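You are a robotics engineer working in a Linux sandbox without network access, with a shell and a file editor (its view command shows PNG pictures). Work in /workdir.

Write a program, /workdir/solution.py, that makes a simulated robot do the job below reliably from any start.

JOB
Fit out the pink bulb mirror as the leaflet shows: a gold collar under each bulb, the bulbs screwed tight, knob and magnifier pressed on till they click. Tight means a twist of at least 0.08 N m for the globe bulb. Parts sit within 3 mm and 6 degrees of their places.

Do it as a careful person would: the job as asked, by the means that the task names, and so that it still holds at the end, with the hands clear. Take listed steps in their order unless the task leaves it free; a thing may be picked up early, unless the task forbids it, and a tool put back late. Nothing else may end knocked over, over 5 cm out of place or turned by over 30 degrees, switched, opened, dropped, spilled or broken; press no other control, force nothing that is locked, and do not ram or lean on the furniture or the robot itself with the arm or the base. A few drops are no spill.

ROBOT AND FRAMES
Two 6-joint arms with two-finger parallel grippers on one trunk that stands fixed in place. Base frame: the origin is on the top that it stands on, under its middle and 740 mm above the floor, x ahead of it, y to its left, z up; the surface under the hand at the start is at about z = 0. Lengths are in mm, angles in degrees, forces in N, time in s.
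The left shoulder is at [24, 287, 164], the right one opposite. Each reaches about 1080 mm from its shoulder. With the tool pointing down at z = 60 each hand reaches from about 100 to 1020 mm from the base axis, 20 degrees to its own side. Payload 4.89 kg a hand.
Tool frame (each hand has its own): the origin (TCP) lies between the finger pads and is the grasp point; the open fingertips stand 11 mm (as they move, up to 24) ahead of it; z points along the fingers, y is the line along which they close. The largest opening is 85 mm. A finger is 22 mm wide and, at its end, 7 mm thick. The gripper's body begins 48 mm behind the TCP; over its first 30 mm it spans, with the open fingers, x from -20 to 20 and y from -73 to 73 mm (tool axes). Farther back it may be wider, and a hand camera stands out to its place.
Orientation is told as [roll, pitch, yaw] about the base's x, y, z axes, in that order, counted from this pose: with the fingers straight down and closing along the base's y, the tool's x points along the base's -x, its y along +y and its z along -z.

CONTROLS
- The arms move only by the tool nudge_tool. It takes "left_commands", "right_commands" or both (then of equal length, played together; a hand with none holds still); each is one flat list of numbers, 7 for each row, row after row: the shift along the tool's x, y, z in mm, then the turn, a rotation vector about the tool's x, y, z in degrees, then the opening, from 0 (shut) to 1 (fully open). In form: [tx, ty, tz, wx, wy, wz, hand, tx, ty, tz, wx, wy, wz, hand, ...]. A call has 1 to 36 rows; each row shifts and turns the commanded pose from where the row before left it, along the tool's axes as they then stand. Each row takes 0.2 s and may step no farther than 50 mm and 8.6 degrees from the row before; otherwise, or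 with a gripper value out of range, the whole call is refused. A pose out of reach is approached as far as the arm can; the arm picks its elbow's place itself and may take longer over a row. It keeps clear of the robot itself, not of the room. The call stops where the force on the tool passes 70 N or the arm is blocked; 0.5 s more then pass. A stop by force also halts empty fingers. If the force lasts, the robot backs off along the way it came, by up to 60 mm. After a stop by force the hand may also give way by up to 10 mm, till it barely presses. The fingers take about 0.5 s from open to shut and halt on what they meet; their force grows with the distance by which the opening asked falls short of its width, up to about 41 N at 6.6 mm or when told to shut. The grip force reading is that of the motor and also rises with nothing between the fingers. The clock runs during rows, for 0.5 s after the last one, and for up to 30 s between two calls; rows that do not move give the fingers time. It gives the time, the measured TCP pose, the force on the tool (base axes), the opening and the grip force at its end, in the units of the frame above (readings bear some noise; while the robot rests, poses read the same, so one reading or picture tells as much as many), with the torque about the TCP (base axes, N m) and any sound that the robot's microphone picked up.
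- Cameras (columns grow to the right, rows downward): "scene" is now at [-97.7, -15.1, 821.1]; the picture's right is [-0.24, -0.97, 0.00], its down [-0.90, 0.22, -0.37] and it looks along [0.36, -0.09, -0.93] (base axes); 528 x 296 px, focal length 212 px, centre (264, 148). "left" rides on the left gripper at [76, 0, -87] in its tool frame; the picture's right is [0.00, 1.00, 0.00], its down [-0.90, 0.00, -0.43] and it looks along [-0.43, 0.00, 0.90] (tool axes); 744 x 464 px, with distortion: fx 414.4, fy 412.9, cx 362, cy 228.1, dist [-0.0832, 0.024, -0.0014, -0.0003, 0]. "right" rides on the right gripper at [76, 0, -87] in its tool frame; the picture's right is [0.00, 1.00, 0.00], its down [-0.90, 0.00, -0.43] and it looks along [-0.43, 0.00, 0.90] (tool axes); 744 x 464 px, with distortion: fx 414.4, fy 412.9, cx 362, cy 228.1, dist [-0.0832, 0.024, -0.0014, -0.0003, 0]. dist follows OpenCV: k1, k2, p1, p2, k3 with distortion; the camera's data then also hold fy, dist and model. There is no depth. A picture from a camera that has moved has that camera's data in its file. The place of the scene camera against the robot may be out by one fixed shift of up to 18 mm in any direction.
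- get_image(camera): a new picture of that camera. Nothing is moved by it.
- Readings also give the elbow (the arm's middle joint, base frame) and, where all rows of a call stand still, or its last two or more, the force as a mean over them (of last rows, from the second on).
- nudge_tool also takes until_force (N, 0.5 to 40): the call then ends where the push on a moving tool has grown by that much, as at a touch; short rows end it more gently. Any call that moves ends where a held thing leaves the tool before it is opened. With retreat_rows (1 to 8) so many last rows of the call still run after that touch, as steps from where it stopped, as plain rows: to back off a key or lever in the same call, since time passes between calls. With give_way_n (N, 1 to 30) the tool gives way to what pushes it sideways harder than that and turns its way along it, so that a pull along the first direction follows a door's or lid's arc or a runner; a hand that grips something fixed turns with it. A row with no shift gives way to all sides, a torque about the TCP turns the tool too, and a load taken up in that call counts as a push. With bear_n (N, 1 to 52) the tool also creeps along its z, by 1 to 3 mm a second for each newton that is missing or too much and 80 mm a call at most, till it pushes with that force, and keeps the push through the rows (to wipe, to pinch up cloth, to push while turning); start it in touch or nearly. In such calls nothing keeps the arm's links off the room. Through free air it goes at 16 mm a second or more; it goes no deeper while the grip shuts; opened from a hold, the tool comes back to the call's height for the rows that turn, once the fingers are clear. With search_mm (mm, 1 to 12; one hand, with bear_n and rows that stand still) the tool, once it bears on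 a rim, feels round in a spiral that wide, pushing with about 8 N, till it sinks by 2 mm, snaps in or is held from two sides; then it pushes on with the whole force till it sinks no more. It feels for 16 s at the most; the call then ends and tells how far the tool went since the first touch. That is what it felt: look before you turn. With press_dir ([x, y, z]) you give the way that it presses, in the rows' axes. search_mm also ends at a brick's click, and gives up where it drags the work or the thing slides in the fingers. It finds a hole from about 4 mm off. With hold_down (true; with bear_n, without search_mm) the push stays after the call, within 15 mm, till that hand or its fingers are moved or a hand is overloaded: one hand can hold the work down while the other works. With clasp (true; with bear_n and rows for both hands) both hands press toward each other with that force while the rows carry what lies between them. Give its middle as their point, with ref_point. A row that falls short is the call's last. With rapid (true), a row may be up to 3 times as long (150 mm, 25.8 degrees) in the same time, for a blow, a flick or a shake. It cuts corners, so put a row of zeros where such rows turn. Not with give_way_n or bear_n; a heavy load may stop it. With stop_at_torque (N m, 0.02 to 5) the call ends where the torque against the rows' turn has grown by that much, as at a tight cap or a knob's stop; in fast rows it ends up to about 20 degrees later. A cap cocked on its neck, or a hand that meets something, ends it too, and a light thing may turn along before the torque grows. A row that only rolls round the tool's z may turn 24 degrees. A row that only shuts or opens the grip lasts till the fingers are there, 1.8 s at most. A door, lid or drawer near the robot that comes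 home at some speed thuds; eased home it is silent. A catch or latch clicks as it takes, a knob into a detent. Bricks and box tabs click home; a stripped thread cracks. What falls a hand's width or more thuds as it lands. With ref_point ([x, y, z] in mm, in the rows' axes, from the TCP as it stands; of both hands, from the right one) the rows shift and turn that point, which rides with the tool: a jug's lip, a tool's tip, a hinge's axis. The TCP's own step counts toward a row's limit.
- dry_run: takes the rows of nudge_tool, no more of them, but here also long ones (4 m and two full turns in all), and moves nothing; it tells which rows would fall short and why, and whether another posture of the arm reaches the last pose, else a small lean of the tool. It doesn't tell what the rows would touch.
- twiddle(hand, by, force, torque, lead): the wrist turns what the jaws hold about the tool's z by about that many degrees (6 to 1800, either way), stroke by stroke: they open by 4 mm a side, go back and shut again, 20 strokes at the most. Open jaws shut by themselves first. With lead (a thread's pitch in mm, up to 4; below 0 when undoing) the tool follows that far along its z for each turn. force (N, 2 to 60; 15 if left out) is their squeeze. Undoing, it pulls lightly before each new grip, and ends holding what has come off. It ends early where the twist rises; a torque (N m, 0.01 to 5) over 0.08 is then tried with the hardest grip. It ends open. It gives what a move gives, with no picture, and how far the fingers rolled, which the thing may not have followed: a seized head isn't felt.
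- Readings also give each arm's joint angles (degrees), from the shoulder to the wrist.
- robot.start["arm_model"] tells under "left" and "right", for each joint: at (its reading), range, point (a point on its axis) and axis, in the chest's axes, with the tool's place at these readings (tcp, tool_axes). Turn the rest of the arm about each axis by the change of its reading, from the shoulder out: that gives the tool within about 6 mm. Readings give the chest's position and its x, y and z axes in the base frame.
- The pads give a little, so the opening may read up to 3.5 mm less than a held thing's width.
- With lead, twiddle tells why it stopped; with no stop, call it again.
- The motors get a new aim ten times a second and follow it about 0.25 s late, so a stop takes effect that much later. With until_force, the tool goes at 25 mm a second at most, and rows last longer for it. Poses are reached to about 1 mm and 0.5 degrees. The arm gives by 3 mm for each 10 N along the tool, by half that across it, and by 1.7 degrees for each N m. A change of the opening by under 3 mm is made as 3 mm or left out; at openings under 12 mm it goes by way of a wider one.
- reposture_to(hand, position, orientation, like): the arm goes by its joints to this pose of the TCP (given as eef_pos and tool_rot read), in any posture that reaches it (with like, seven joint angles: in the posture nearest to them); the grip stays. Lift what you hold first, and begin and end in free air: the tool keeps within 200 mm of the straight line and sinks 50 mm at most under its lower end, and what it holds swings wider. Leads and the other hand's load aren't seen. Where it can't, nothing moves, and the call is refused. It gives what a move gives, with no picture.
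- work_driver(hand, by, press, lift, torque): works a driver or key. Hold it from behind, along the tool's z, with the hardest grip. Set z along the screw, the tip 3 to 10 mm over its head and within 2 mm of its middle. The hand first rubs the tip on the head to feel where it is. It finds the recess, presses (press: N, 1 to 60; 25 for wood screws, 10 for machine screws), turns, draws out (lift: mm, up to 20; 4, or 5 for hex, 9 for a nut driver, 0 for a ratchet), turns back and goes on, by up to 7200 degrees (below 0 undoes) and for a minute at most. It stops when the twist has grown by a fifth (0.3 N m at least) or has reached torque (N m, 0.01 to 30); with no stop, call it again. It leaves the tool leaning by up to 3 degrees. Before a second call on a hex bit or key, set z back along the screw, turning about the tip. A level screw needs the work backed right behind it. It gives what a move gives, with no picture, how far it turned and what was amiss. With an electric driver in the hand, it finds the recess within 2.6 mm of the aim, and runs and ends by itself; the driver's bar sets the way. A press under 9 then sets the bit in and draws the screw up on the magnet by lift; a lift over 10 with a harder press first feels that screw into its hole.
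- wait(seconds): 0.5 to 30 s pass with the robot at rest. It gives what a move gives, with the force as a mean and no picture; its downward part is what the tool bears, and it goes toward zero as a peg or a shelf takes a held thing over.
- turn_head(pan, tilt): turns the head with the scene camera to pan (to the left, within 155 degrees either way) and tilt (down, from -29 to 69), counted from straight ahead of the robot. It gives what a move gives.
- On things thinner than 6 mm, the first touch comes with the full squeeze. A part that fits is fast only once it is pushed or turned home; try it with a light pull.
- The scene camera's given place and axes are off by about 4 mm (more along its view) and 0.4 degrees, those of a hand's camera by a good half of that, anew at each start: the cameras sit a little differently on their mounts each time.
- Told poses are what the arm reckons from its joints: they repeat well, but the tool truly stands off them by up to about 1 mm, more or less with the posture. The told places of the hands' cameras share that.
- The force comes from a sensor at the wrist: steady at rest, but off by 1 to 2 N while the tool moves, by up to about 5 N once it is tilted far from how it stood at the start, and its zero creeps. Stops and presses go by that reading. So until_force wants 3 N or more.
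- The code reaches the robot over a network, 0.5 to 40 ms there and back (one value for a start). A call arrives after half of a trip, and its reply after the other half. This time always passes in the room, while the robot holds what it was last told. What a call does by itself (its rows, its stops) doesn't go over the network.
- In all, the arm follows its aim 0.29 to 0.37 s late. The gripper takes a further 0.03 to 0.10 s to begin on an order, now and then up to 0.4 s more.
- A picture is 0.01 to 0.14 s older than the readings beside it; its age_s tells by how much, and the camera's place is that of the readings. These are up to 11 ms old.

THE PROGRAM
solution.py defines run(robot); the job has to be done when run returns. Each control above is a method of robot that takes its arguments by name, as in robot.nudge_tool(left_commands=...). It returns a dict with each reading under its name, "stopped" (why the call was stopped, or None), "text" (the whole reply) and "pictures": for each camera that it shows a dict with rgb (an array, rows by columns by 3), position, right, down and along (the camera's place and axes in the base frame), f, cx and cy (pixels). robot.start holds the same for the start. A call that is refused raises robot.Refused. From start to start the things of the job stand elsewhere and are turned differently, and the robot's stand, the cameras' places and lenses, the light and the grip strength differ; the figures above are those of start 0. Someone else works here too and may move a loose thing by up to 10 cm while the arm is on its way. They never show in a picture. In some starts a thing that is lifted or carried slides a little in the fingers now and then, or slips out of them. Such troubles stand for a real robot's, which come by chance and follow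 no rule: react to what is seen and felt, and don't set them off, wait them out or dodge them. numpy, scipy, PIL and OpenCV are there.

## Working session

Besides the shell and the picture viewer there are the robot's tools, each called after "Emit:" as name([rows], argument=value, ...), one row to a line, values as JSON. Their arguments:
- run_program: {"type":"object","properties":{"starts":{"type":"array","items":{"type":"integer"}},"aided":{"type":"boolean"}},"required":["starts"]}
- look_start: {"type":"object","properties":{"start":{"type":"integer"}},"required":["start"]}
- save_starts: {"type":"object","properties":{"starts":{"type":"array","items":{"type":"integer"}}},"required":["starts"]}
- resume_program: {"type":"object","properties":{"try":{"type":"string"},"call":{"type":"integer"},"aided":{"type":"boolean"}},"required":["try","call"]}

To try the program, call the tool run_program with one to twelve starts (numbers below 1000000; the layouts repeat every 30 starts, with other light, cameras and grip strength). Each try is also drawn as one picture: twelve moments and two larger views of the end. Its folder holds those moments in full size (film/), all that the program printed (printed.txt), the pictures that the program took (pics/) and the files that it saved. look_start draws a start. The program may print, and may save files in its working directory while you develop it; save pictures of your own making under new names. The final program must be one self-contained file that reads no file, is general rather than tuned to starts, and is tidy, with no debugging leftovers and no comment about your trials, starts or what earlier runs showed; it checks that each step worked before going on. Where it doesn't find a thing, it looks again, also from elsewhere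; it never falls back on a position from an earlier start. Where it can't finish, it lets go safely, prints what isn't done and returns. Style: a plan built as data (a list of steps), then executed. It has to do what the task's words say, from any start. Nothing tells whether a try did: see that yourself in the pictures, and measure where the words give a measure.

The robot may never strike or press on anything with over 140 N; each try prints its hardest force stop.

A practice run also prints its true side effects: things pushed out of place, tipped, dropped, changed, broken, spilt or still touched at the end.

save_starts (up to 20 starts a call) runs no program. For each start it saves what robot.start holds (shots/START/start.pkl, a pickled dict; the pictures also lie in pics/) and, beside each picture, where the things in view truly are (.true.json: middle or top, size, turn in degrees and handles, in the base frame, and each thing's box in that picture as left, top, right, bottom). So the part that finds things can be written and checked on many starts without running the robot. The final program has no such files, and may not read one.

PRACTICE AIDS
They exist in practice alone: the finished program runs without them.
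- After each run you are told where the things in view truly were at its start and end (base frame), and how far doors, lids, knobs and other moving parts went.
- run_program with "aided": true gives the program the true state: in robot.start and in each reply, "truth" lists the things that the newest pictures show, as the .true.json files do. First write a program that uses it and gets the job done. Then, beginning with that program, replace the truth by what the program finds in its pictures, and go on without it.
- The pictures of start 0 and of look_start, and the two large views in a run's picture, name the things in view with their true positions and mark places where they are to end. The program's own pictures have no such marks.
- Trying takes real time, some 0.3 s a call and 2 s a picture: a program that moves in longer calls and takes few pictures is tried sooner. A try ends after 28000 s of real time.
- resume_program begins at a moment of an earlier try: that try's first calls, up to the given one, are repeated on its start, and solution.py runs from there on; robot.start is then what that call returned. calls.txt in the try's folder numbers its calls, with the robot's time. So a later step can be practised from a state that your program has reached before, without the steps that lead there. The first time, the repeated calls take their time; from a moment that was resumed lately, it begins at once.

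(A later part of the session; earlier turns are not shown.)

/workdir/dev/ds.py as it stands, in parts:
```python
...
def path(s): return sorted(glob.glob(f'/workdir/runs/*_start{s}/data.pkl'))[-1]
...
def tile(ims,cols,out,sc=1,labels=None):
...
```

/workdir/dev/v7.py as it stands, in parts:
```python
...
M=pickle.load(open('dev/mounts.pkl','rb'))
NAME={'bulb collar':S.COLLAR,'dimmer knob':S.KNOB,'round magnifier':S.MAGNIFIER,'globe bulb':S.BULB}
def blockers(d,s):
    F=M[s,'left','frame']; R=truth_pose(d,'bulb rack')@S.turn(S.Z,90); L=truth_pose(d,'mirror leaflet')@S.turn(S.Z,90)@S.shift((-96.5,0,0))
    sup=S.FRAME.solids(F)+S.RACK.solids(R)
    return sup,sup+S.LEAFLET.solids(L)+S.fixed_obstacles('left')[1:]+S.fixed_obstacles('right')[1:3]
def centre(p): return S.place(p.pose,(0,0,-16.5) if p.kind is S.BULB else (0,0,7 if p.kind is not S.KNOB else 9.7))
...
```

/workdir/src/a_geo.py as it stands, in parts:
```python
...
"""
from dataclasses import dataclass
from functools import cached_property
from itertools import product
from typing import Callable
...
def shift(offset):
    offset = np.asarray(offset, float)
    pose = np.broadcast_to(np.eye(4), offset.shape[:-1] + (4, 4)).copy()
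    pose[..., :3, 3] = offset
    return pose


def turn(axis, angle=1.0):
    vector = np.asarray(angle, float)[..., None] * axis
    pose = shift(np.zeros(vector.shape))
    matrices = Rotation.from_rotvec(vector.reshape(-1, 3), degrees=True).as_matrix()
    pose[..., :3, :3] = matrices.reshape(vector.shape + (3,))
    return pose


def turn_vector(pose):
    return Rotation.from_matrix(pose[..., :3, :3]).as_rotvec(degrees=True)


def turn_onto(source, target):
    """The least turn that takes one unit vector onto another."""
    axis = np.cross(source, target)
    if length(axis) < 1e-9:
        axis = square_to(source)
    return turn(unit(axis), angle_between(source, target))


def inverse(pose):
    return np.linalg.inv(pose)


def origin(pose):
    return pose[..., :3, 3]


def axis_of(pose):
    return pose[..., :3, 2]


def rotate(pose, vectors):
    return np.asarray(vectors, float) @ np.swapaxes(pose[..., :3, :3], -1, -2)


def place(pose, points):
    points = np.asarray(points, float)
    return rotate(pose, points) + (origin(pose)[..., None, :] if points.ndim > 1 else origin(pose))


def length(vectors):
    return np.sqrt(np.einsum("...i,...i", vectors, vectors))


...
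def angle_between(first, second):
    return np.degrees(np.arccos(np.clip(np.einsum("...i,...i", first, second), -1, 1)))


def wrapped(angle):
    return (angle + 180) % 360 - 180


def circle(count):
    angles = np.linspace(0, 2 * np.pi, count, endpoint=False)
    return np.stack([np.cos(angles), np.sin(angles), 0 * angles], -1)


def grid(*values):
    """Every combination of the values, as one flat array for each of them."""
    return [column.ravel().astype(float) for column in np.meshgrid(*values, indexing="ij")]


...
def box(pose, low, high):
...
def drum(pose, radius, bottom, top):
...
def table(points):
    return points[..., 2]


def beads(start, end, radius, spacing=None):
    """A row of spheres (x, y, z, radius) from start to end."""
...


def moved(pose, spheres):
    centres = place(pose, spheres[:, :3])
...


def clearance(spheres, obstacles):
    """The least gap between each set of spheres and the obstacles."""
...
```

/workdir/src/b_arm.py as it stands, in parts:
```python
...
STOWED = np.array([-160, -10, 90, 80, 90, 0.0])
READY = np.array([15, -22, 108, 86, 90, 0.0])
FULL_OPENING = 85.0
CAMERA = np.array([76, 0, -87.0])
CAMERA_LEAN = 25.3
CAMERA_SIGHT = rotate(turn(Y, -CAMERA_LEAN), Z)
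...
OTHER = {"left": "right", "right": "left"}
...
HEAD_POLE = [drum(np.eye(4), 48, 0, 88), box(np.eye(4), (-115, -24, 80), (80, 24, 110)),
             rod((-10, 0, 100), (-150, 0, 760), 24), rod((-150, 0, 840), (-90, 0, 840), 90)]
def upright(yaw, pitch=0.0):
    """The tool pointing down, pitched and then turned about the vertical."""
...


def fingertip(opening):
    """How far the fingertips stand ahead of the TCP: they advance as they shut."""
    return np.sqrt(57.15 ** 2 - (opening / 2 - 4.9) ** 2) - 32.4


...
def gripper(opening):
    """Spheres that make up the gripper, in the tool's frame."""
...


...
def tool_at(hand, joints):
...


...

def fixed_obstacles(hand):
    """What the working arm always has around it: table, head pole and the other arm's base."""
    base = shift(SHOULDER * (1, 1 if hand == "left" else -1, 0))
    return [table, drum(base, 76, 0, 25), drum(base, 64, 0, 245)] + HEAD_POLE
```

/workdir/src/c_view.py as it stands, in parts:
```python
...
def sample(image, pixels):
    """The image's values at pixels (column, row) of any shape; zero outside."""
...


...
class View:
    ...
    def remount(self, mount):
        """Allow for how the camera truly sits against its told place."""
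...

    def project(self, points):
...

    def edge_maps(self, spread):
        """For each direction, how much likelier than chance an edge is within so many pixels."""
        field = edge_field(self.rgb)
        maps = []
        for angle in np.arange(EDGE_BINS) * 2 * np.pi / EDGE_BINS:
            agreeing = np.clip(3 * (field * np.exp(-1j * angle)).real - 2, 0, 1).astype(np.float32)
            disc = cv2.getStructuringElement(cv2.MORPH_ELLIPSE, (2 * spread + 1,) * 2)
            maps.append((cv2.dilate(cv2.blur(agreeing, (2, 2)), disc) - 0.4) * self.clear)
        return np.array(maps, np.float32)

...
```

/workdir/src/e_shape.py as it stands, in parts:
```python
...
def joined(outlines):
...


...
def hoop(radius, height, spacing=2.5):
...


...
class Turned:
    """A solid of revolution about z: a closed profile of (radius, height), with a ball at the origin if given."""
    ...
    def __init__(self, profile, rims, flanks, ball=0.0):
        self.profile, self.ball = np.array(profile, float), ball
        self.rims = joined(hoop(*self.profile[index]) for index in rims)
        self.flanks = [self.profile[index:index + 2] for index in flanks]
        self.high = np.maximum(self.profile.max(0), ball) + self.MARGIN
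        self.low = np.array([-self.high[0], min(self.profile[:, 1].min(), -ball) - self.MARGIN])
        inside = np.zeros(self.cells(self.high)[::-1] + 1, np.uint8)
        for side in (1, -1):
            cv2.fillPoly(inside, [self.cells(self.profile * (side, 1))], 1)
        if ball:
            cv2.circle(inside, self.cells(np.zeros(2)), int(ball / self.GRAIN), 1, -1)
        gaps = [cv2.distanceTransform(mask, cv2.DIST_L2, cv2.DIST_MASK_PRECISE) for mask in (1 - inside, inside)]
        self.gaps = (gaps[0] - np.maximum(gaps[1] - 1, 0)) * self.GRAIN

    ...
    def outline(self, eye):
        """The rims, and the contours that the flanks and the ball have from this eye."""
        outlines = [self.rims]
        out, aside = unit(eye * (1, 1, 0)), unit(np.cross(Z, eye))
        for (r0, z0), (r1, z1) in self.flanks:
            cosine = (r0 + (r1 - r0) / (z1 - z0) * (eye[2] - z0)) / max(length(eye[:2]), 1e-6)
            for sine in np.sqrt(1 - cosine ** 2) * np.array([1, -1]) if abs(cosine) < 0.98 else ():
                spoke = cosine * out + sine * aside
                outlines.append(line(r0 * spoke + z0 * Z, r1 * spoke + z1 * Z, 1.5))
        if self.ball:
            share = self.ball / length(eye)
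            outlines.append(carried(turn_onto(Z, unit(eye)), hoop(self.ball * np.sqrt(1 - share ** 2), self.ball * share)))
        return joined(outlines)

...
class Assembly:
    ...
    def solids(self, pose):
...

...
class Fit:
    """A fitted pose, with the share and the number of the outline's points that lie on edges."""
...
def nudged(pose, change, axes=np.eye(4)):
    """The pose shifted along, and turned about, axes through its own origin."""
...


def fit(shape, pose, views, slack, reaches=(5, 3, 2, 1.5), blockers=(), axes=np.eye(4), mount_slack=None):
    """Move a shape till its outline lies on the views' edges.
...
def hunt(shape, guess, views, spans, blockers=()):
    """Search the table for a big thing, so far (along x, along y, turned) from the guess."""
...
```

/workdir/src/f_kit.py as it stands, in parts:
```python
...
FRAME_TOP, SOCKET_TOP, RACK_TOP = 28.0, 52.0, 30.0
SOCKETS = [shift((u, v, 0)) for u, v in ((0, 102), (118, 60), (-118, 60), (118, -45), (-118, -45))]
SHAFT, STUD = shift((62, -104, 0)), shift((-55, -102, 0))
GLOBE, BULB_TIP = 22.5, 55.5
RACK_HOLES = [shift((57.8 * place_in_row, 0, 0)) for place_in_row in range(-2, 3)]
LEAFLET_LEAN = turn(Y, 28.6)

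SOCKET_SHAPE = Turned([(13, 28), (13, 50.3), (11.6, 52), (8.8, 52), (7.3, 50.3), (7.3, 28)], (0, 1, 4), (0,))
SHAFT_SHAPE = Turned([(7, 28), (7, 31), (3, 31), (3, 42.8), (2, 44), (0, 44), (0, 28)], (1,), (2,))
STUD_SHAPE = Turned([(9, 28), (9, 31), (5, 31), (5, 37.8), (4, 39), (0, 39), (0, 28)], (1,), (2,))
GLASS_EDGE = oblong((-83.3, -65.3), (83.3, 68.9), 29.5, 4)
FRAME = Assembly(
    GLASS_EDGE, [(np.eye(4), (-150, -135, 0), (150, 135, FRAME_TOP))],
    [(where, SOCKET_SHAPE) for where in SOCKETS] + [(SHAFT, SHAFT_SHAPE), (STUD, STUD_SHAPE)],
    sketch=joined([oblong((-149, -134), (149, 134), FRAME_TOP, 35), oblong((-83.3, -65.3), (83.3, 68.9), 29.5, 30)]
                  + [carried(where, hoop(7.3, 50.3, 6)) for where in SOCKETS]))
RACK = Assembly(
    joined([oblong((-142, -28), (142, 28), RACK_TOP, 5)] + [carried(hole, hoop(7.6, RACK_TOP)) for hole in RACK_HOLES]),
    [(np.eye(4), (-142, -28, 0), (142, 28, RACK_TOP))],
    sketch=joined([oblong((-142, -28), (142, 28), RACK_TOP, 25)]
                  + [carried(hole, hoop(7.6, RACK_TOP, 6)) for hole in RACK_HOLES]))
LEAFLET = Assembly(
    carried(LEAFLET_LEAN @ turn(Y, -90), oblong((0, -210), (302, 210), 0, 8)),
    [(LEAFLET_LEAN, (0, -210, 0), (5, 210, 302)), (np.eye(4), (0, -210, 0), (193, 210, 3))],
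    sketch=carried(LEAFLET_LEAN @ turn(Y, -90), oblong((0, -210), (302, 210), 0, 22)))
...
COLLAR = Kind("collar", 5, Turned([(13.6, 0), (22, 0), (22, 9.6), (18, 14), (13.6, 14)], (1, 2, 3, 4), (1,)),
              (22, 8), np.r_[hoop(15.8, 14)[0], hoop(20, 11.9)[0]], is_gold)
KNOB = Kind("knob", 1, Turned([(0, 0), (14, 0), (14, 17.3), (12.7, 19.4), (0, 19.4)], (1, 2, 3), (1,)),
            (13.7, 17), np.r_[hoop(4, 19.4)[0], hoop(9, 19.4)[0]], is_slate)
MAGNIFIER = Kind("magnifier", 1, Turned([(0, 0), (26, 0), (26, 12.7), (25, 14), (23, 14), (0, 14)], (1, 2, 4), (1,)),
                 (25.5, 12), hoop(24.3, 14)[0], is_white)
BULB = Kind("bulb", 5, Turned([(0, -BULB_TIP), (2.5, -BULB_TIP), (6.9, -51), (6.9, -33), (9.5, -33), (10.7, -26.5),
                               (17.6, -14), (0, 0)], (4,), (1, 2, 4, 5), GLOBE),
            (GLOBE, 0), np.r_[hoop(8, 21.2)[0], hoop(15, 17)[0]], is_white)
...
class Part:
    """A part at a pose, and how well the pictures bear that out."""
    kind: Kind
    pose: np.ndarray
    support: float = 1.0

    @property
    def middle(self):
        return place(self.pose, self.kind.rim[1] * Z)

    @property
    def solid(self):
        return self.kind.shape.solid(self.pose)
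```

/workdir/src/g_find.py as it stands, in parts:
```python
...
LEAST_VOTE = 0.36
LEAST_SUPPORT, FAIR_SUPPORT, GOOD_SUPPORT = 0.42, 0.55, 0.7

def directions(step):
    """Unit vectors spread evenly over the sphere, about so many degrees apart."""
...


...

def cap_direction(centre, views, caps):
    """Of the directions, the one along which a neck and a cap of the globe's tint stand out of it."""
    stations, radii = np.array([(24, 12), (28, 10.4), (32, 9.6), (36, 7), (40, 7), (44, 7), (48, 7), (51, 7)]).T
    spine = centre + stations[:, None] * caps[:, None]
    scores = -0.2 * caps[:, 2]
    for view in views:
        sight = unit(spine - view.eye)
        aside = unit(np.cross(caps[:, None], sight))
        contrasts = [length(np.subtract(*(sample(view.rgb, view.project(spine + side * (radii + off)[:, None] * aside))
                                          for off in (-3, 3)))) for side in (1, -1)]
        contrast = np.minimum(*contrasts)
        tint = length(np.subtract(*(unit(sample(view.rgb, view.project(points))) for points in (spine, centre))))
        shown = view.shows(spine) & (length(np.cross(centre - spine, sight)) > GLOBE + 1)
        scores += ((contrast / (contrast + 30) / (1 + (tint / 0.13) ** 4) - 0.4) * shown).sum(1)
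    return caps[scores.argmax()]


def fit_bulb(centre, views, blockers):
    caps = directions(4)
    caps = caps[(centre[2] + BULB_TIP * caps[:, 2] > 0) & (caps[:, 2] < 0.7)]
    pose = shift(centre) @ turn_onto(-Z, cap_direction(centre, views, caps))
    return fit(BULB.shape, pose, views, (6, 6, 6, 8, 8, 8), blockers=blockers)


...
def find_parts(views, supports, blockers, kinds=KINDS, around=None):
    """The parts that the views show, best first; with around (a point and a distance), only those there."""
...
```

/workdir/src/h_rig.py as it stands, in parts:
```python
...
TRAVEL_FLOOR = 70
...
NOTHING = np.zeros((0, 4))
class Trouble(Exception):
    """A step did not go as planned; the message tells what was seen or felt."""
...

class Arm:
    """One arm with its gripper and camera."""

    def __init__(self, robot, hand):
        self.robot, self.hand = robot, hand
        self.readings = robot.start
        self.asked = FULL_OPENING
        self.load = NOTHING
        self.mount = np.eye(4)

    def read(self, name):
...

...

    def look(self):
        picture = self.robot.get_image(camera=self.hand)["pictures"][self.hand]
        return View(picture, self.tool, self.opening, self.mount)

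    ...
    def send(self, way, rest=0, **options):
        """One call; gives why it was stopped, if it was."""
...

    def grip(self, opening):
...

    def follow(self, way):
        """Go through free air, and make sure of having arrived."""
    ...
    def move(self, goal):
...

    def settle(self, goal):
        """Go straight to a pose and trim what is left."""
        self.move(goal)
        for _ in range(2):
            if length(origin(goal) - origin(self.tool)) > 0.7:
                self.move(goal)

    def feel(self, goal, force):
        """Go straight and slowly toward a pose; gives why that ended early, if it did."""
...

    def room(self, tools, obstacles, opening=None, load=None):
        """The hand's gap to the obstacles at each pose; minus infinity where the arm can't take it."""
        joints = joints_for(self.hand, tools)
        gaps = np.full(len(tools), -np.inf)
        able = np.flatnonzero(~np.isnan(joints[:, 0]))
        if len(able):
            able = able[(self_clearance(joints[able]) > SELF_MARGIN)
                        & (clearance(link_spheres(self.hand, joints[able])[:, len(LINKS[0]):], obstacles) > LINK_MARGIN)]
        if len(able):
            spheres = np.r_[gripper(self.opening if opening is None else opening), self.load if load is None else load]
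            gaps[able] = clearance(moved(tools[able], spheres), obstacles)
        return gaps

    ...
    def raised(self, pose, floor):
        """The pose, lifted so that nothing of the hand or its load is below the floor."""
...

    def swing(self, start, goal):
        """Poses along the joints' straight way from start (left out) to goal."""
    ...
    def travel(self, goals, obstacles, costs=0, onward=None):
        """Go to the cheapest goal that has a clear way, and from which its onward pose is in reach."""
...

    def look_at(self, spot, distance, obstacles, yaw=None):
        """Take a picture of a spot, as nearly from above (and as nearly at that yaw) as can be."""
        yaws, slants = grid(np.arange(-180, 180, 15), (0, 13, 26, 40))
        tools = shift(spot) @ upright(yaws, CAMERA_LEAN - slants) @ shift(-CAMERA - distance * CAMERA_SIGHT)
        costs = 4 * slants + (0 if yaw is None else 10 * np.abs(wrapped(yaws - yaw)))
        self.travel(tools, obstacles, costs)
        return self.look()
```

```bash
cd /workdir && python3 - <<'E'
p='src/g_find.py'; s=open(p).read()
s=s.replace("    scores = -0.2 * caps[:, 2]\n","    scores = -np.minimum(angle_between(caps, likeliest) / 20, 1)\n")
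s=s.replace("def cap_direction(centre, views, caps):","def cap_direction(centre, views, caps, likeliest):")
s=s.replace("cap_direction(centre, views, caps))","cap_direction(centre, views, caps, -Z))")
s+='''

def refit(shape, pose, views, slack, spread, blockers=(), axes=np.eye(4)):
    """Fit a shape that was last seen at this pose, trying from farther off till a fit is good."""
    changes = np.stack(grid(*(np.unique(np.array([-1, -0.5, 0, 0.5, 1]) * most) for most in spread)), -1)
    best = Fit(pose, 0.0, 0.0)
    for change in changes[np.argsort(length(changes), kind="stable")]:
        result = fit(shape, nudged(pose, change, axes), views, slack, (7, 4, 2.5, 1.5), blockers, axes)
        best = max(best, result, key=lambda one: one.support)
        if best.support > GOOD_SUPPORT:
            break
    return best


def fit_held(part, view):
    """Where a part, thought to be at its pose in the tool's frame, truly sits between the fingers."""
    shape, pose = part.kind.shape, view.tool @ part.pose
    if part.kind is BULB:
        centre = origin(refit(GLOBE_SHAPE, pose, [view], (4, 1.5, 3, 0, 0, 0), (10, 0, 8, 0, 0, 0), axes=view.tool).pose)
        caps = directions(3)
        caps = caps[angle_between(caps, -axis_of(pose)) < 40]
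        pose = shift(centre) @ turn_onto(-Z, cap_direction(centre, [view], caps, -axis_of(pose)))
        result = fit(shape, pose, [view], (2, 1.5, 2, 6, 6, 6), axes=view.tool)
    else:
        result = refit(shape, pose, [view], (3, 1.5, 1, 0.2, 1, 0.2), (8, 0, 6, 0, 0, 0), axes=view.tool)
    return Part(part.kind, inverse(view.tool) @ result.pose, result.support)
'''
open(p,'w').write(s)

p='src/e_shape.py'; s=open(p).read()
s=s.replace('''        self.high = np.maximum(self.profile.max(0), ball) + self.MARGIN
''','''        self.radius, self.top = np.maximum(self.profile.max(0), ball)
        self.spheres = np.r_[[(*point, 0) for corner in self.profile for point in hoop(*corner, 9)[0]], [(0, 0, 0, ball)]]
        self.high = np.array([self.radius, self.top]) + self.MARGIN
''')
s=s.replace("self.rims = joined(hoop(*self.profile[index]) for index in rims)","self.rims = [hoop(*self.profile[index]) for index in rims]")
s=s.replace("outlines = [self.rims]","outlines = list(self.rims)")
open(p,'w').write(s)

p='src/f_kit.py'; s=open(p).read()
s=s.replace('''GLASS_EDGE =''','''GLOBE_SHAPE = Turned([(0, 0)], (), (), GLOBE)
GLASS_EDGE =''')
s=s.replace("LEAFLET_LEAN = turn(Y, 28.6)","BULB_LYING, LEAFLET_LEAN = turn(Y, 71.8), turn(Y, 28.6)")
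open(p,'w').write(s)

p='src/h_rig.py'; s=open(p).read()
old=s[s.index("    def look_at("):]
new='''    def look_at(self, spot, distance, obstacles, slant=0, unlike=()):
        """Take a picture of a spot, as nearly at that slant and as unlike those views as can be."""
        yaws, slants = grid(np.arange(-180, 180, 15), (0, 13, 26, 40))
        tools = shift(spot) @ upright(yaws, CAMERA_LEAN - slants) @ shift(-CAMERA - distance * CAMERA_SIGHT)
        sights = moved(tools, beads(CAMERA, CAMERA + (distance - 50) * CAMERA_SIGHT, 15))
        costs = 8 * np.abs(slants - slant) + 1000 * (clearance(sights, obstacles) < 0)
        for view in unlike:
            costs += 10 * np.maximum(0, 80 - length(turn_vector(inverse(view.tool) @ tools)))
        self.travel(tools, obstacles, costs)
        return self.look()
'''
s=s.replace(old,new)
s=s.replace('''        self.load = NOTHING
        self.mount = np.eye(4)
''','''        self.held = None
        self.mount = np.eye(4)
        self.calibrated = False
''')
s=s.replace('''    def look(self):''','''    @property
    def load(self):
        return moved(self.held.pose, self.held.kind.shape.spheres) if self.held else NOTHING

    def look(self):''')
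s=s.replace('''    def settle(self, goal):''','''    def rise(self, height):
        self.move(shift(height * Z) @ self.tool)

    def settle(self, goal):''')
s=s.replace('''    def room(self, tools''','''    def press(self, force, **options):
        """Bear straight down with a force; gives what was heard."""
        self.send(self.tool[None], rest=11, bear_n=force, press_dir=rotate(inverse(self.tool), -Z).tolist(), **options)
        return str(self.readings.get("heard"))

    def room(self, tools''')
open(p,'w').write(s)
E
cat > src/i_bench.py <<'E'
# ------------------------------------------------------------------------------------------------
# What is known of the table, and where there is room for the fingers
# ------------------------------------------------------------------------------------------------

TIP_CLEARANCE = 2.0
UNSEEN_LEAFLET = box(np.eye(4), (440, -400, 0), (760, 400, 270))
NEIGHBOURS_FRONT, NEIGHBOURS_SIDE = 450, 460


class Bench:
    """Where things were last seen. mounted gives, for each step whose part is on the frame, its height."""

    def __init__(self):
        self.frame = self.rack = self.leaflet = None
        self.loose, self.mounted = [], {}
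        self.overviews = []
        self.missed_grasps = []

    def on_site(self, step, height):
        return self.frame @ step.site @ shift(height * Z)

    def mounted_parts(self):
        return [Part(step.kind, self.on_site(step, height)) for step, height in self.mounted.items()]

    def supports(self):
        """What a part may lie on besides the table."""
        placed = [shape.solids(pose) for shape, pose in ((FRAME, self.frame), (RACK, self.rack)) if pose is not None]
        return sum(placed, [part.solid for part in self.mounted_parts()])

    def blockers(self):
        """What may hide a loose part from a camera."""
        return self.supports() + HEAD_POLE + ([] if self.leaflet is None else LEAFLET.solids(self.leaflet))

    def keep_out(self):
        """The leaflet, the window behind it, and the leaflets of the workplaces on either side."""
        if self.leaflet is None:
            return [UNSEEN_LEAFLET]
        left, right = (max([NEIGHBOURS_SIDE] + [side * part.middle[1] + 110 for part in self.loose]) for side in (1, -1))
        leaning = shift(NEIGHBOURS_FRONT * X) @ LEAFLET_LEAN
        return [box(self.leaflet @ LEAFLET_LEAN, (0, -212, 0), (150, 212, 303)),
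                box(self.leaflet, (0, -212, 0), (200, 212, 4)), box(self.leaflet, (200, -2000, 0), (900, 2000, 2000)),
                box(leaning, (0, left, 0), (150, 2000, 303)), box(leaning, (0, -2000, 0), (150, -right, 303))]

    def things(self, hand, but=None):
        """All that stands on the table around an arm."""
        return (robot_around(hand) + self.keep_out() + self.supports()
                + [part.solid for part in self.loose if part is not but])

    def obstacles(self, hand):
        return [table] + self.things(hand)

    def find(self, views, around=None):
        """Note the loose parts that the views show, in the place of those that were thought to be there."""
        found = [part for part in find_parts(views, self.supports(), self.blockers(), around=around)
                 if not any(part.kind is other.kind and length((part.middle - other.middle)[:2]) < 10
                            for other in self.mounted_parts())]
        self.loose = found + [old for old in self.loose if all(length((old.middle - new.middle)[:2]) > 28 for new in found)]
        return found

    def free_spots(self, hand, near):
        """Bare spots of the table, with room around them, the best first."""
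        x, y = grid(np.arange(150, 601, 25), np.arange(-400, 401, 25))
        spots = np.c_[x, y, 0 * x]
        gaps = clearance(np.c_[x, y, 0 * x + 3, 0 * x][:, None], self.things(hand))
        marks = np.min([view.marks(spots, 65) for view in self.overviews], 0)
        costs = length(spots - near) + 10 * np.maximum(0, 120 - gaps) + 40 * np.clip(marks - 6, 0, 30)
        return spots[[index for index in np.argsort(costs) if gaps[index] > 60]]


@dataclass
class Grasps:
    """Tool poses that take hold of a part where it is so wide, and what speaks against each."""
    tools: np.ndarray
    costs: np.ndarray
    width: float


def by_the_rim(part):
    width = 2 * part.kind.shape.radius
    yaws, pitches = grid(np.arange(0, 360, 7.5), (0, -12, 12, -24, 24))
    tips = shift(np.outer(TIP_CLEARANCE + 11 * np.abs(np.sin(np.radians(pitches))), Z))
    return Grasps(part.pose @ tips @ upright(yaws, pitches) @ shift(-fingertip(width) * Z), 15 * np.abs(pitches), width)


def by_the_globe(part, slants=(28, 36, 44, 52), twists=(0, -18, 18, -36, 36)):
    """The usual slants and twists leave the cap in the camera's sight, and room to set it in a socket."""
    spins, slants, twists, depths = grid(np.arange(0, 360, 15), slants, twists, (10, 16))
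    tools = part.pose @ upright(spins, -slants) @ turn(Z, twists) @ shift(np.outer(-depths, Z))
    return Grasps(tools, 4 * np.abs(slants - 36) + 4 * np.abs(wrapped(twists)) + 20 * (depths - 10), 2 * GLOBE)


def by_the_globe_anyhow(part):
    return by_the_globe(part, (20, 45, 70, 95), np.arange(0, 360, 20))


def by_the_cap(part):
    spins, slants, twists = grid(np.arange(0, 360, 10), (60, 70, 80, 90), (0, 180))
    tools = part.pose @ shift(-45 * Z) @ upright(spins, -slants) @ turn(Z, twists) @ shift((3 - fingertip(14)) * Z)
    return Grasps(tools, 2 * twists, 14)


# The ways to take a part, best first: the grasps, the play on each side of it, and the least gap to other things.
FLAT_WAYS = [(by_the_rim, 7, 4), (by_the_rim, 4, 1.5)]
BULB_WAYS = [(by_the_globe, 7, 4), (by_the_globe, 4, 2.5), (by_the_globe_anyhow, 5, 3), (by_the_cap, 5, 3),
             (by_the_globe_anyhow, 3, 1), (by_the_cap, 3, 1)]


def usable_grasps(way, part, arm, bench):
    """Those grasps of one way that this arm has room for."""
    make, play, least_gap = way
    grasps, things = make(part), bench.things(arm.hand, but=part)
    opening, tilts = grasps.width + 2 * play, angle_between(axis_of(grasps.tools), -Z)
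    tools, costs = grasps.tools[tilts < 60], (grasps.costs + 2 * tilts)[tilts < 60]
    kept = ((clearance(moved(tools, gripper(grasps.width)), [table]) > 0.5 * TIP_CLEARANCE)
            & (clearance(moved(tools, gripper(opening)), [part.solid]) > 0.5 * play))
    for lift in (0, 20, 40):
        tools, costs = tools[kept], costs[kept]
        gaps = arm.room(shift(lift * Z) @ tools, things, opening, NOTHING)
        kept, costs = gaps > least_gap, costs + 25 * np.maximum(0, 12 - gaps)
    for missed in bench.missed_grasps:
        alike = np.abs(tools[:, :3, 1] @ missed[:3, 1]) > 0.85
        costs = costs + 500 * (alike & (length(origin(tools) - origin(missed)) < 20))
    return Grasps(tools[kept], costs[kept], grasps.width)
E
cat > src/j_job.py <<'E'
# ------------------------------------------------------------------------------------------------
# The job
# ------------------------------------------------------------------------------------------------

START_HEIGHT, SURVEY_DISTANCE = 400, 450
SURVEY_SPOTS = np.array([(300, 0, 0), (300, 300, 0), (540, 300, 0), (540, -300, 0), (260, -300, 0), (90, -200, 0), (90, 150, 0)])
SURVEY_SHIFTS = np.array([(0, 0, 0), (0, 0, 0), (70, -90, 0), (70, 90, 0)])
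TOUCH, PRESS_FORCES = 5, (32, 45)
PITCH, TIGHT, GRIP_OVER_GLOBE = 2.8, 0.2, 8
TRIES, LOOKS = 8, 8


class Fitter:
    """Does the steps of the plan with one arm at a time."""

    def __init__(self, robot):
        self.robot, self.bench = robot, Bench()
        self.arms = {hand: Arm(robot, hand) for hand in OTHER}
        self.arm = self.arms["left"]
        self.searches = 0

    # Getting about

    @property
    def obstacles(self):
        return self.bench.obstacles(self.arm.hand)

    def look_at(self, spot, distance, **options):
        return self.arm.look_at(spot, distance, self.obstacles, **options)

    def start(self):
        for arm, joints in ((self.arms[OTHER[self.arm.hand]], STOWED), (self.arm, READY)):
            arm.rise(max(1, START_HEIGHT - origin(arm.tool)[2]))
            arm.follow(arm.swing(arm.joints, joints))

    def stand_clear(self):
        self.arm.travel(tool_at(self.arm.hand, READY)[None], self.obstacles)

    def use(self, hand):
        """Stow the working arm and bring out the other, if that is the one asked for."""
        if hand != self.arm.hand:
            self.stand_clear()
            self.arm.follow(self.arm.swing(self.arm.joints, STOWED))
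            self.arm = self.arms[hand]
            self.arm.follow(self.arm.swing(self.arm.joints, READY))
        if not self.arm.calibrated:
            self.calibrate()

    # Looking

    def overlook(self):
        """Pictures of the whole table, each time from other places."""
        side = (1, 1 if self.arm.hand == "left" else -1, 1)
        views = []
        for spot in SURVEY_SPOTS * side + SURVEY_SHIFTS[self.searches % len(SURVEY_SHIFTS)]:
            earlier = [view for view in self.bench.overviews if length((view.eye - spot)[:2]) < 130]
            with suppress(Unreachable):
                views.append(self.look_at(spot, SURVEY_DISTANCE, unlike=earlier))
        if not views:
            raise Trouble("the table can't be looked over")
        self.searches += 1
        self.bench.overviews = views
        return views

    def get_bearings(self):
        """Find the frame, the leaflet, the rack and the loose parts."""
        views = self.overlook()
        frame = hunt(FRAME, shift((300, 0, 0)), views[:1], (135, 180, 180))
        if frame.support < FAIR_SUPPORT:
            frame = hunt(FRAME, shift((300, 0, 0)), views, (180, 270, 180))
        leaflet = hunt(LEAFLET, shift((510, 0, 0)), views, (90, 225, 14.4))
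        if min(frame.support, leaflet.support) < POOR_SUPPORT:
            raise Trouble("the mirror frame and its leaflet aren't both seen")
        self.bench.frame, self.bench.leaflet = frame.pose, leaflet.pose
        self.locate_rack(views)
        self.calibrate()
        for view in views:
            view.remount(self.arm.mount)
        self.bench.leaflet = fit(LEAFLET, leaflet.pose, views, (5, 5, 0, 0, 0, 3)).pose
        self.locate_rack(views)
        self.bench.find(views)

    def calibrate(self):
        """Find how the hand camera sits on its mount, from views of the frame from far and near."""
        bench, views = self.bench, []
        pose, blockers = bench.frame, [part.solid for part in bench.mounted_parts()]
        for spots, distance in (([np.zeros(3)] * 3, 330), ([origin(where) for where in SOCKETS[::2]], 210)):
            earlier = len(views)
            for spot in spots:
                views.append(self.look_at(place(pose, spot + SOCKET_TOP * Z), distance, unlike=views[earlier:]))
            result = fit(FRAME, pose, views, (5, 5, 0, 0, 0, 3), (10, 8, 6, 4, 3, 2, 1.5, 1.5), blockers,
                         mount_slack=(5, 5, 5, 0.5, 0.5, 0.5))
            if result.support < FAIR_SUPPORT:
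                self.hunt_frame()
                raise Trouble("the frame isn't where it was seen")
            pose, self.arm.mount = result.pose, inverse(views[0].told) @ views[0].camera
        bench.frame, self.arm.calibrated = pose, True

    def locate_rack(self, views):
        """The rack is only something to keep clear of, so the job goes on if there is none."""
        bench, result = self.bench, Fit(None, 0.0, 0.0)
        if bench.rack is not None:
            result = fit(RACK, bench.rack, views, (5, 5, 0, 0, 0, 3))
        for side in (-1, 1):
            if result.support < FAIR_SUPPORT:
                hunted = hunt(RACK, shift((330, 250 * side, 0)), views, (135, 180, 90))
                result = max(result, hunted, key=lambda one: one.support)
        if result.support > LEAST_SUPPORT:
            bench.rack = result.pose

    def hunt_frame(self):
        """Find the frame again after it has been moved."""
        views = []
        for _ in range(2):
            views.append(self.look_at(origin(self.bench.frame), SURVEY_DISTANCE, unlike=views))
        result = hunt(FRAME, self.bench.frame, views, (126, 126, 54))
        if result.support > POOR_SUPPORT:
            self.bench.frame = result.pose

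    def locate_frame(self, views):
        """The frame slides easily, so it is measured anew wherever its place matters."""
        parts = self.bench.mounted_parts() + self.bench.loose
        if self.arm.held:
            parts.append(Part(self.arm.held.kind, self.arm.tool @ self.arm.held.pose))
        result = refit(FRAME, self.bench.frame, views, (4, 4, 0, 0, 0, 2), (6, 6, 0, 0, 0, 0), [part.solid for part in parts])
        if result.support < FAIR_SUPPORT:
            self.hunt_frame()
            raise Trouble("the frame isn't where it was last seen")
        self.bench.frame = result.pose

    def survey(self):
        views = self.overlook()
        self.locate_frame(views)
        self.locate_rack(views)
        self.bench.find(views)

    def search(self, kind):
        """Look the table over, with either arm in turn, till a part of this kind is seen."""
        for turn_number in range(len(SURVEY_SHIFTS)):
            if any(part.kind is kind for part in self.bench.loose):
                return
            if turn_number:
                self.use(OTHER[self.arm.hand])
            self.survey()
        if not any(part.kind is kind for part in self.bench.loose):
            raise Trouble(f"no {kind.name} is seen")

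    def inspect(self, part):
        """Look closely at where a part was seen; gives it as it lies now, or None if it isn't there."""
        views = []
        for distance in (250, 200):
            views.append(self.look_at(part.middle, distance, slant=26, unlike=views))
        self.bench.loose.remove(part)
        found = [other for other in self.bench.find(views, around=(part.middle, 130))
                 if other.kind is part.kind and length((other.middle - part.middle)[:2]) < 40]
        nearest = min(found, key=lambda other: length(other.middle - part.middle), default=None)
        if nearest and nearest.support < FAIR_SUPPORT:
            self.bench.loose.remove(nearest)
            return None
        return nearest

    def confirm(self, step, view, heights):
        """Make sure that a step's part is on its site, at a height in this range."""
        bench, expected = self.bench, self.bench.mounted[step]
        self.locate_frame([view])
        del bench.mounted[step]
        shape = GLOBE_SHAPE if step.kind is BULB else step.kind.shape
        result = refit(shape, bench.on_site(step, expected), [view], (1, 1, 4, 0, 0, 0), (0, 0, 10, 0, 0, 0), bench.supports())
        aside, height = length(origin(result.pose)[:2] - origin(bench.on_site(step, 0))[:2]), origin(result.pose)[2]
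        if result.support < FAIR_SUPPORT or aside > 7:
            raise Lost(f"the {step.kind.name} isn't seen on its site")
        bench.mounted[step] = height
        if not heights[0] < height < heights[1]:
            raise Trouble(f"the {step.kind.name} is at a height of {height:.1f} mm, not of {expected:.1f} mm")

    # Fetching a part

    def choose(self, kind, fresh):
        """The part to take next, the hand and the way; the last two are None if there is no way to any."""
        parts = sorted((part for part in self.bench.loose if part.kind is kind),
                       key=lambda part: (part is not fresh, -part.support))
        for way in BULB_WAYS if kind is BULB else FLAT_WAYS:
            for hand, part in product((self.arm.hand, OTHER[self.arm.hand]), parts):
                if len(usable_grasps(way, part, self.arms[hand], self.bench).tools):
                    return part, hand, way
        return parts[-1], None, None

    def pick(self, kind):
        fresh = None
        for _ in range(LOOKS):
            self.search(kind)
            part, hand, way = self.choose(kind, fresh)
            if part is fresh and hand == self.arm.hand:
                return self.take(part, way)
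            if part is fresh and hand is None:
                break
            self.use(hand or ("left" if part.middle[1] < 0 else "right"))
            fresh = self.inspect(part)
        raise Trouble(f"no {kind.name} is found that there is room to take")

    def take(self, part, way):
        arm, bench = self.arm, self.bench
        grasps = usable_grasps(way, part, arm, bench)
        arm.grip(grasps.width + 2 * way[1])
        goal = grasps.tools[arm.travel(shift(40 * Z) @ grasps.tools, self.obstacles, grasps.costs, grasps.tools)]
        seen = fit(part.kind.shape, part.pose, [arm.look()], (1.5, 1.5, 0, 0, 0, 0), blockers=bench.blockers())
        if seen.support < LEAST_SUPPORT:
            raise Trouble(f"the {part.kind.name} is no longer where it was")
        goal = shift(origin(seen.pose) - origin(part.pose)) @ goal
        arm.settle(shift(30 * Z) @ goal)
        bench.missed_grasps.append(goal)
        if arm.feel(goal, TOUCH):
            raise Trouble(f"the fingers touched something on the way to the {part.kind.name}")
        arm.grip(0)
        if not -3.5 < arm.opening - grasps.width < 1.5:
            raise Trouble(f"the fingers shut to {arm.opening:.1f} mm on the {part.kind.name}, not to {grasps.width:.0f} mm")
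        bench.missed_grasps.pop()
        bench.loose.remove(part)
        arm.held = Part(part.kind, inverse(arm.tool) @ seen.pose)
        arm.rise(40)

    def let_go(self):
        arm = self.arm
        arm.grip(min(arm.opening + 12, FULL_OPENING))
        arm.held = None
        arm.rise(45)
        arm.grip(FULL_OPENING)

    def lay_down(self):
        """Lay the held part on a free spot of the table, from where it is easy to take."""
        arm, held = self.arm, self.arm.held
        lying = shift(GLOBE * Z) @ BULB_LYING if held.kind is BULB else np.eye(4)
        yaws, spins = grid(np.arange(0, 360, 20), np.arange(0, 360, 10) if held.kind is BULB else [0])
        poses = turn(Z, yaws) @ lying @ turn(Z, spins)
        tilts = angle_between(axis_of(poses @ inverse(held.pose)), -Z)
        poses = poses[tilts < tilts.min() + 1]
        for spot in self.bench.free_spots(arm.hand, origin(arm.tool))[:40]:
            tools = shift(spot) @ poses @ inverse(held.pose)
            next_tools = shift(spot) @ poses @ (upright(180 - spins[:1], -40) if False else np.eye(4))
            gaps = arm.room(tools, self.bench.things(arm.hand), FULL_OPENING)
            if gaps.max() > 15:
                goal = tools[arm.travel(shift(25 * Z) @ tools, self.obstacles, np.where(gaps > 15, 0, np.inf), tools)]
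                arm.feel(shift(-5 * Z) @ goal, TOUCH)
                self.bench.loose.append(Part(held.kind, arm.tool @ held.pose))
                return self.let_go()
        raise Trouble(f"there is no free spot for the {held.kind.name}")

    # Setting it on its site

    def placings(self, step, poses):
        """The tool poses that put the held part at these poses, and the cost of each."""
        arm, tools = self.arm, poses @ inverse(self.arm.held.pose)
        things = self.bench.things(arm.hand)
        gaps = np.min([arm.room(shift(lift * Z) @ tools, things, arm.opening + 12, NOTHING) for lift in (12, 40)], 0)
        usable = (gaps > 4) & (arm.room(tools, things, arm.opening + 12, NOTHING) > (3 if step.kind is BULB else -4))
        if step.kind is BULB:
            usable &= -axis_of(arm.held.pose)[0] > 0.15
        return tools, np.where(usable, 20 * np.maximum(0, 25 - gaps), np.inf)

    def set_on(self, step):
        arm, bench = self.arm, self.bench
        tools, costs = self.placings(step, bench.on_site(step, step.rest) @ turn(Z, np.arange(0, 360, 10)))
        if not np.isfinite(costs).any():
            return self.lay_down()
        lift, aside = (30, 0) if step.kind is BULB else (55, 35)
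        arm.travel(shift(lift * Z) @ tools @ shift(-aside * X), self.obstacles, costs, tools)
        view = arm.look()
        held = fit_held(arm.held, view)
        if held.support < FAIR_SUPPORT:
            print(f"{step.name}: the part isn't seen clearly in the fingers")
            return self.lay_down()
        arm.held = held
        self.locate_frame([view])
        peg = fit(step.peg, bench.on_site(step, 0), [view], (0.3, 0.3, 0, 0, 0, 0), (2, 1.5), self.bench.supports())
        pose = arm.tool @ held.pose
        pose = shift(origin(peg.pose) + step.rest * Z) @ turn_onto(axis_of(pose), Z) @ shift(-origin(pose)) @ pose
        (goal,), (cost,) = self.placings(step, pose[None])
        if not np.isfinite(cost):
            return None
        arm.move(shift(lift * Z) @ goal)
        arm.settle(shift(step.hover * Z) @ goal)
        touched = arm.feel(shift(-6 * Z) @ goal, TOUCH)
        if touched and (origin(arm.tool) - origin(goal))[2] > 3 and arm.opening > 10:
            arm.press(10, search_mm=5)
        short = (origin(arm.tool) - origin(goal))[2]
        if not touched or not -5 < short < 3 or arm.opening < 10:
            raise Trouble(f"the {step.kind.name} didn't go onto its site: it ended {short:.1f} mm higher than it should")
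        bench.mounted[step] = step.rest
        return self.let_go()

    # Making it fast

    def over(self, step, height, opening, sweep=(0,)):
        """Bring the tool, pointing down, over a site, where it has room to come down to that height."""
        yaws = np.arange(0, 360, 10.0)
        tools = shift(origin(self.bench.on_site(step, height))) @ upright(yaws)
        mounted = self.bench.mounted.pop(step)
        gaps = np.min([self.arm.room(tools @ turn(Z, angle), self.obstacles, opening) for angle in sweep], 0)
        self.bench.mounted[step] = mounted
        self.arm.travel(shift(50 * Z) @ tools, self.obstacles, np.where(gaps > 3, 20 * np.maximum(0, 30 - gaps), np.inf), tools)

    def down_on(self, step, height):
        """The tool as it is turned now, pointing down at this height over a site."""
        tool = self.arm.tool
        return shift(origin(self.bench.on_site(step, height))) @ turn_onto(axis_of(tool), -Z) @ shift(-origin(tool)) @ tool

    def leave_be(self, step):
        self.confirm(step, self.look_at(origin(self.bench.on_site(step, step.home + 10)), 170, slant=26),
                     (step.home - 2.5, step.home + 2.5))

    def press_home(self, step):
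        """Press on the part with the shut fingertips till it clicks."""
        arm, height = self.arm, step.rest + step.kind.shape.top + fingertip(0)
        self.over(step, height, 0)
        self.confirm(step, arm.look(), (step.home - 3, step.rest + 3))
        arm.grip(0)
        arm.settle(self.down_on(step, height + 4))
        clicked = any("snap" in arm.press(force) for force in PRESS_FORCES)
        arm.rise(45)
        arm.grip(FULL_OPENING)
        if not clicked:
            raise Trouble(f"the {step.kind.name} didn't click")
        self.bench.mounted[step] = step.home
        self.confirm(step, arm.look(), (step.home - 2.5, step.home + 2.5))

    def screw_tight(self, step):
        arm, opening = self.arm, 2 * GLOBE + 20
        self.over(step, step.home + GRIP_OVER_GLOBE, opening, np.arange(-90, 91, 15))
        self.confirm(step, arm.look(), (step.home - 2.5, step.rest + 6))
        goal = self.down_on(step, self.bench.mounted[step] + GRIP_OVER_GLOBE)
        arm.grip(opening)
        arm.settle(shift(45 * Z) @ goal)
        if arm.feel(goal, TOUCH):
            raise Trouble("the fingers touched something on the way to the bulb")
        tight = arm.screw(1500, TIGHT, PITCH)
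        arm.rise(55)
        arm.grip(FULL_OPENING)
        self.bench.mounted[step] = step.home
        self.confirm(step, arm.look(), (step.home - 2.5, step.home + 2.5))
        if not tight:
            raise Trouble(f"the bulb didn't come tight ({arm.readings['stopped'] or 'no stop'})")

    # The steps as a whole

    def back_off(self):
        """Get the hand clear after a trouble; tells whether a part has left the fingers."""
        arm = self.arm
        dropped = arm.held is not None and arm.opening < 8
        if arm.held and not dropped:
            arm.move(arm.raised(arm.tool, TRAVEL_FLOOR))
        elif origin(arm.tool)[2] < 150:
            self.let_go()
        else:
            arm.held = None
            arm.grip(FULL_OPENING)
        return dropped

    def attempt(self, name, action):
        """Try an action till it works, looking the table over whenever a part has gone astray."""
        astray = False
        for _ in range(TRIES):
            try:
                if astray:
                    self.survey()
                astray = False
                return action()
            except (Trouble, self.robot.Refused) as trouble:
                print(f"{name}: {trouble}")
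                astray |= isinstance(trouble, Lost)
                with suppress(Trouble, self.robot.Refused):
                    astray |= self.back_off()
        raise Trouble(f"{name}: given up")

    def carry_out(self, step):
        for _ in range(4):
            if step in self.bench.mounted:
                return step.fasten(self, step)
            if not self.arm.held:
                self.pick(step.kind)
            self.set_on(step)
        raise Trouble(f"the {step.kind.name} can't be held so that it goes onto its site")

    def finish(self):
        with suppress(Trouble, self.robot.Refused):
            if self.arm.held:
                self.lay_down()
        with suppress(Trouble, self.robot.Refused):
            self.stand_clear()


@dataclass(frozen=True, eq=False)
class Step:
    """A part to go on a peg at a site of the frame. Its origin comes to rest at one height and ends home at another."""
    name: str
    kind: Kind
    site: np.ndarray
    peg: Turned
    rest: float
    home: float
    fasten: Callable

    @property
    def hover(self):
        """How far over its rest the part is just clear of the peg."""
        return self.peg.top + 5 - self.rest - self.kind.shape.profile[:, 1].min()


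PLAN = [
    *(Step(f"collar {number}", COLLAR, socket, SOCKET_SHAPE, 28, 28, Fitter.leave_be) for number, socket in enumerate(SOCKETS, 1)),
    Step("knob", KNOB, SHAFT, SHAFT_SHAPE, 32.3, 31, Fitter.press_home),
    Step("magnifier", MAGNIFIER, STUD, STUD_SHAPE, 32.3, 31, Fitter.press_home),
    *(Step(f"bulb {number}", BULB, socket, SOCKET_SHAPE, 93.5, 85, Fitter.screw_tight) for number, socket in enumerate(SOCKETS, 1)),
]


def run(robot):
    fitter, undone = Fitter(robot), list(PLAN)
    try:
        fitter.start()
        fitter.attempt("first look", fitter.get_bearings)
        while undone:
            fitter.attempt(undone[0].name, partial(fitter.carry_out, undone[0]))
            undone.pop(0)
    except (Trouble, robot.Refused) as trouble:
        print(trouble)
    fitter.finish()
    print("Not done: " + ", ".join(step.name for step in undone) if undone else "The mirror is fitted out.")
E
python3 - <<'E'
p='/workdir/src/a_geo.py'; s=open(p).read()
s=s.replace("from dataclasses import dataclass\nfrom functools import cached_property\n","from contextlib import suppress\nfrom dataclasses import dataclass\nfrom functools import cached_property, partial\n")
open(p,'w').write(s)
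p='/workdir/src/b_arm.py'; s=open(p).read()
s=s.replace('''def fixed_obstacles(hand):
    """What the working arm always has around it: table, head pole and the other arm's base."""''','''def robot_around(hand):
    """What the working arm has to keep clear of on the robot: the head's pole and the other arm's base."""''')
s=s.replace("return [table, drum(base","return [drum(base")
s=s.replace("    return np.sqrt(57.15 ** 2 - (opening / 2 - 4.9) ** 2) - 32.4","    return min(24.2, np.sqrt(57.15 ** 2 - (opening / 2 - 4.9) ** 2) - 32.4)")
open(p,'w').write(s)
p='/workdir/src/g_find.py'; s=open(p).read()
s=s.replace("LEAST_SUPPORT, FAIR_SUPPORT, GOOD_SUPPORT = 0.42, 0.55, 0.7","POOR_SUPPORT, LEAST_SUPPORT, FAIR_SUPPORT, GOOD_SUPPORT = 0.3, 0.42, 0.55, 0.7")
open(p,'w').write(s)
p='/workdir/src/c_view.py'; s=open(p).read()
s=s.replace('''    def edge_maps(self, spread):''','''    def marks(self, spots, radius):
        """For each spot, the steepest change of colour on the table around it; infinite if some of that is hidden."""
        x, y = grid(*[np.arange(-radius, radius + 1, 5)] * 2)
        pixels = self.project(spots[:, None] + np.c_[x, y, 0 * x][np.hypot(x, y) <= radius])
        steepness = cv2.dilate(np.hypot(*(length(slope) for slope in self.slopes)), np.ones((5, 5), np.uint8))
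        return np.where(sample(self.clear, pixels).all(1), sample(steepness, pixels).max(1), np.inf)

    def edge_maps(self, spread):''')
open(p,'w').write(s)
p='/workdir/src/h_rig.py'; s=open(p).read()
s=s.replace('''class Arm:''','''class Lost(Trouble):
    """A part isn't where it was left."""


class Arm:''')
s=s.replace('''    def room(self, tools''','''    def screw(self, most, torque, pitch):
        """Turn what is between the fingers by so many degrees at most; tells whether the twist rose to that torque."""
        self.readings = self.robot.twiddle(hand=self.hand, by=most, force=15, torque=torque, lead=pitch)
        self.asked = self.opening
        return "rose to the torque" in str(self.readings["stopped"])

    def room(self, tools''')
open(p,'w').write(s)
p='/workdir/dev/v7.py'; s=open(p).read()
s=s.replace("S.fixed_obstacles('left')[1:]+S.fixed_obstacles('right')[1:3]","S.HEAD_POLE")
open(p,'w').write(s)
E
./build.sh; cat > /tmp/t.py <<'E'
import sys; sys.path.insert(0,'dev'); sys.argv=['x']
from v7 import *
ims=[]
for s in (0,5,12,23):
    d=load(s); vs=[view(e,M[s,e['hand']]) for e in d['data'] if e['tag'].startswith('survey')]
    x,y=S.grid(np.arange(150,601,25),np.arange(-400,401,25)); sp=np.c_[x,y,0*x]
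    t=time.time(); m=np.min([v.marks(sp,65) for v in vs],0); print(s,time.time()-t,np.percentile(m[np.isfinite(m)],[1,5,10,20,30,50]))
    im=vs[0].raw.copy()
    for q,k in zip(vs[0].project(sp),m): cv2.circle(im,(int(q[0]),int(q[1])),3,(0,255,0) if k<6 else (255,255,0) if k<12 else (255,0,0),-1)
    ims.append(im)
tile(ims,2,'view/a.png')
E
OMP_NUM_THREADS=1 python3 /tmp/t.py
```

```text
1581 solution.py
0 0.5051257610321045 [ 13.26  19.    31.59  83.4   89.84 105.03]
5 0.3775768280029297 [12.87 39.48 53.52 71.18 78.15 97.23]
12 0.37187957763671875 [10.74 24.92 52.71 69.76 76.52 88.6 ]
23 0.37300562858581543 [ 15.3   23.35  63.81  78.16  86.14 105.13]
```

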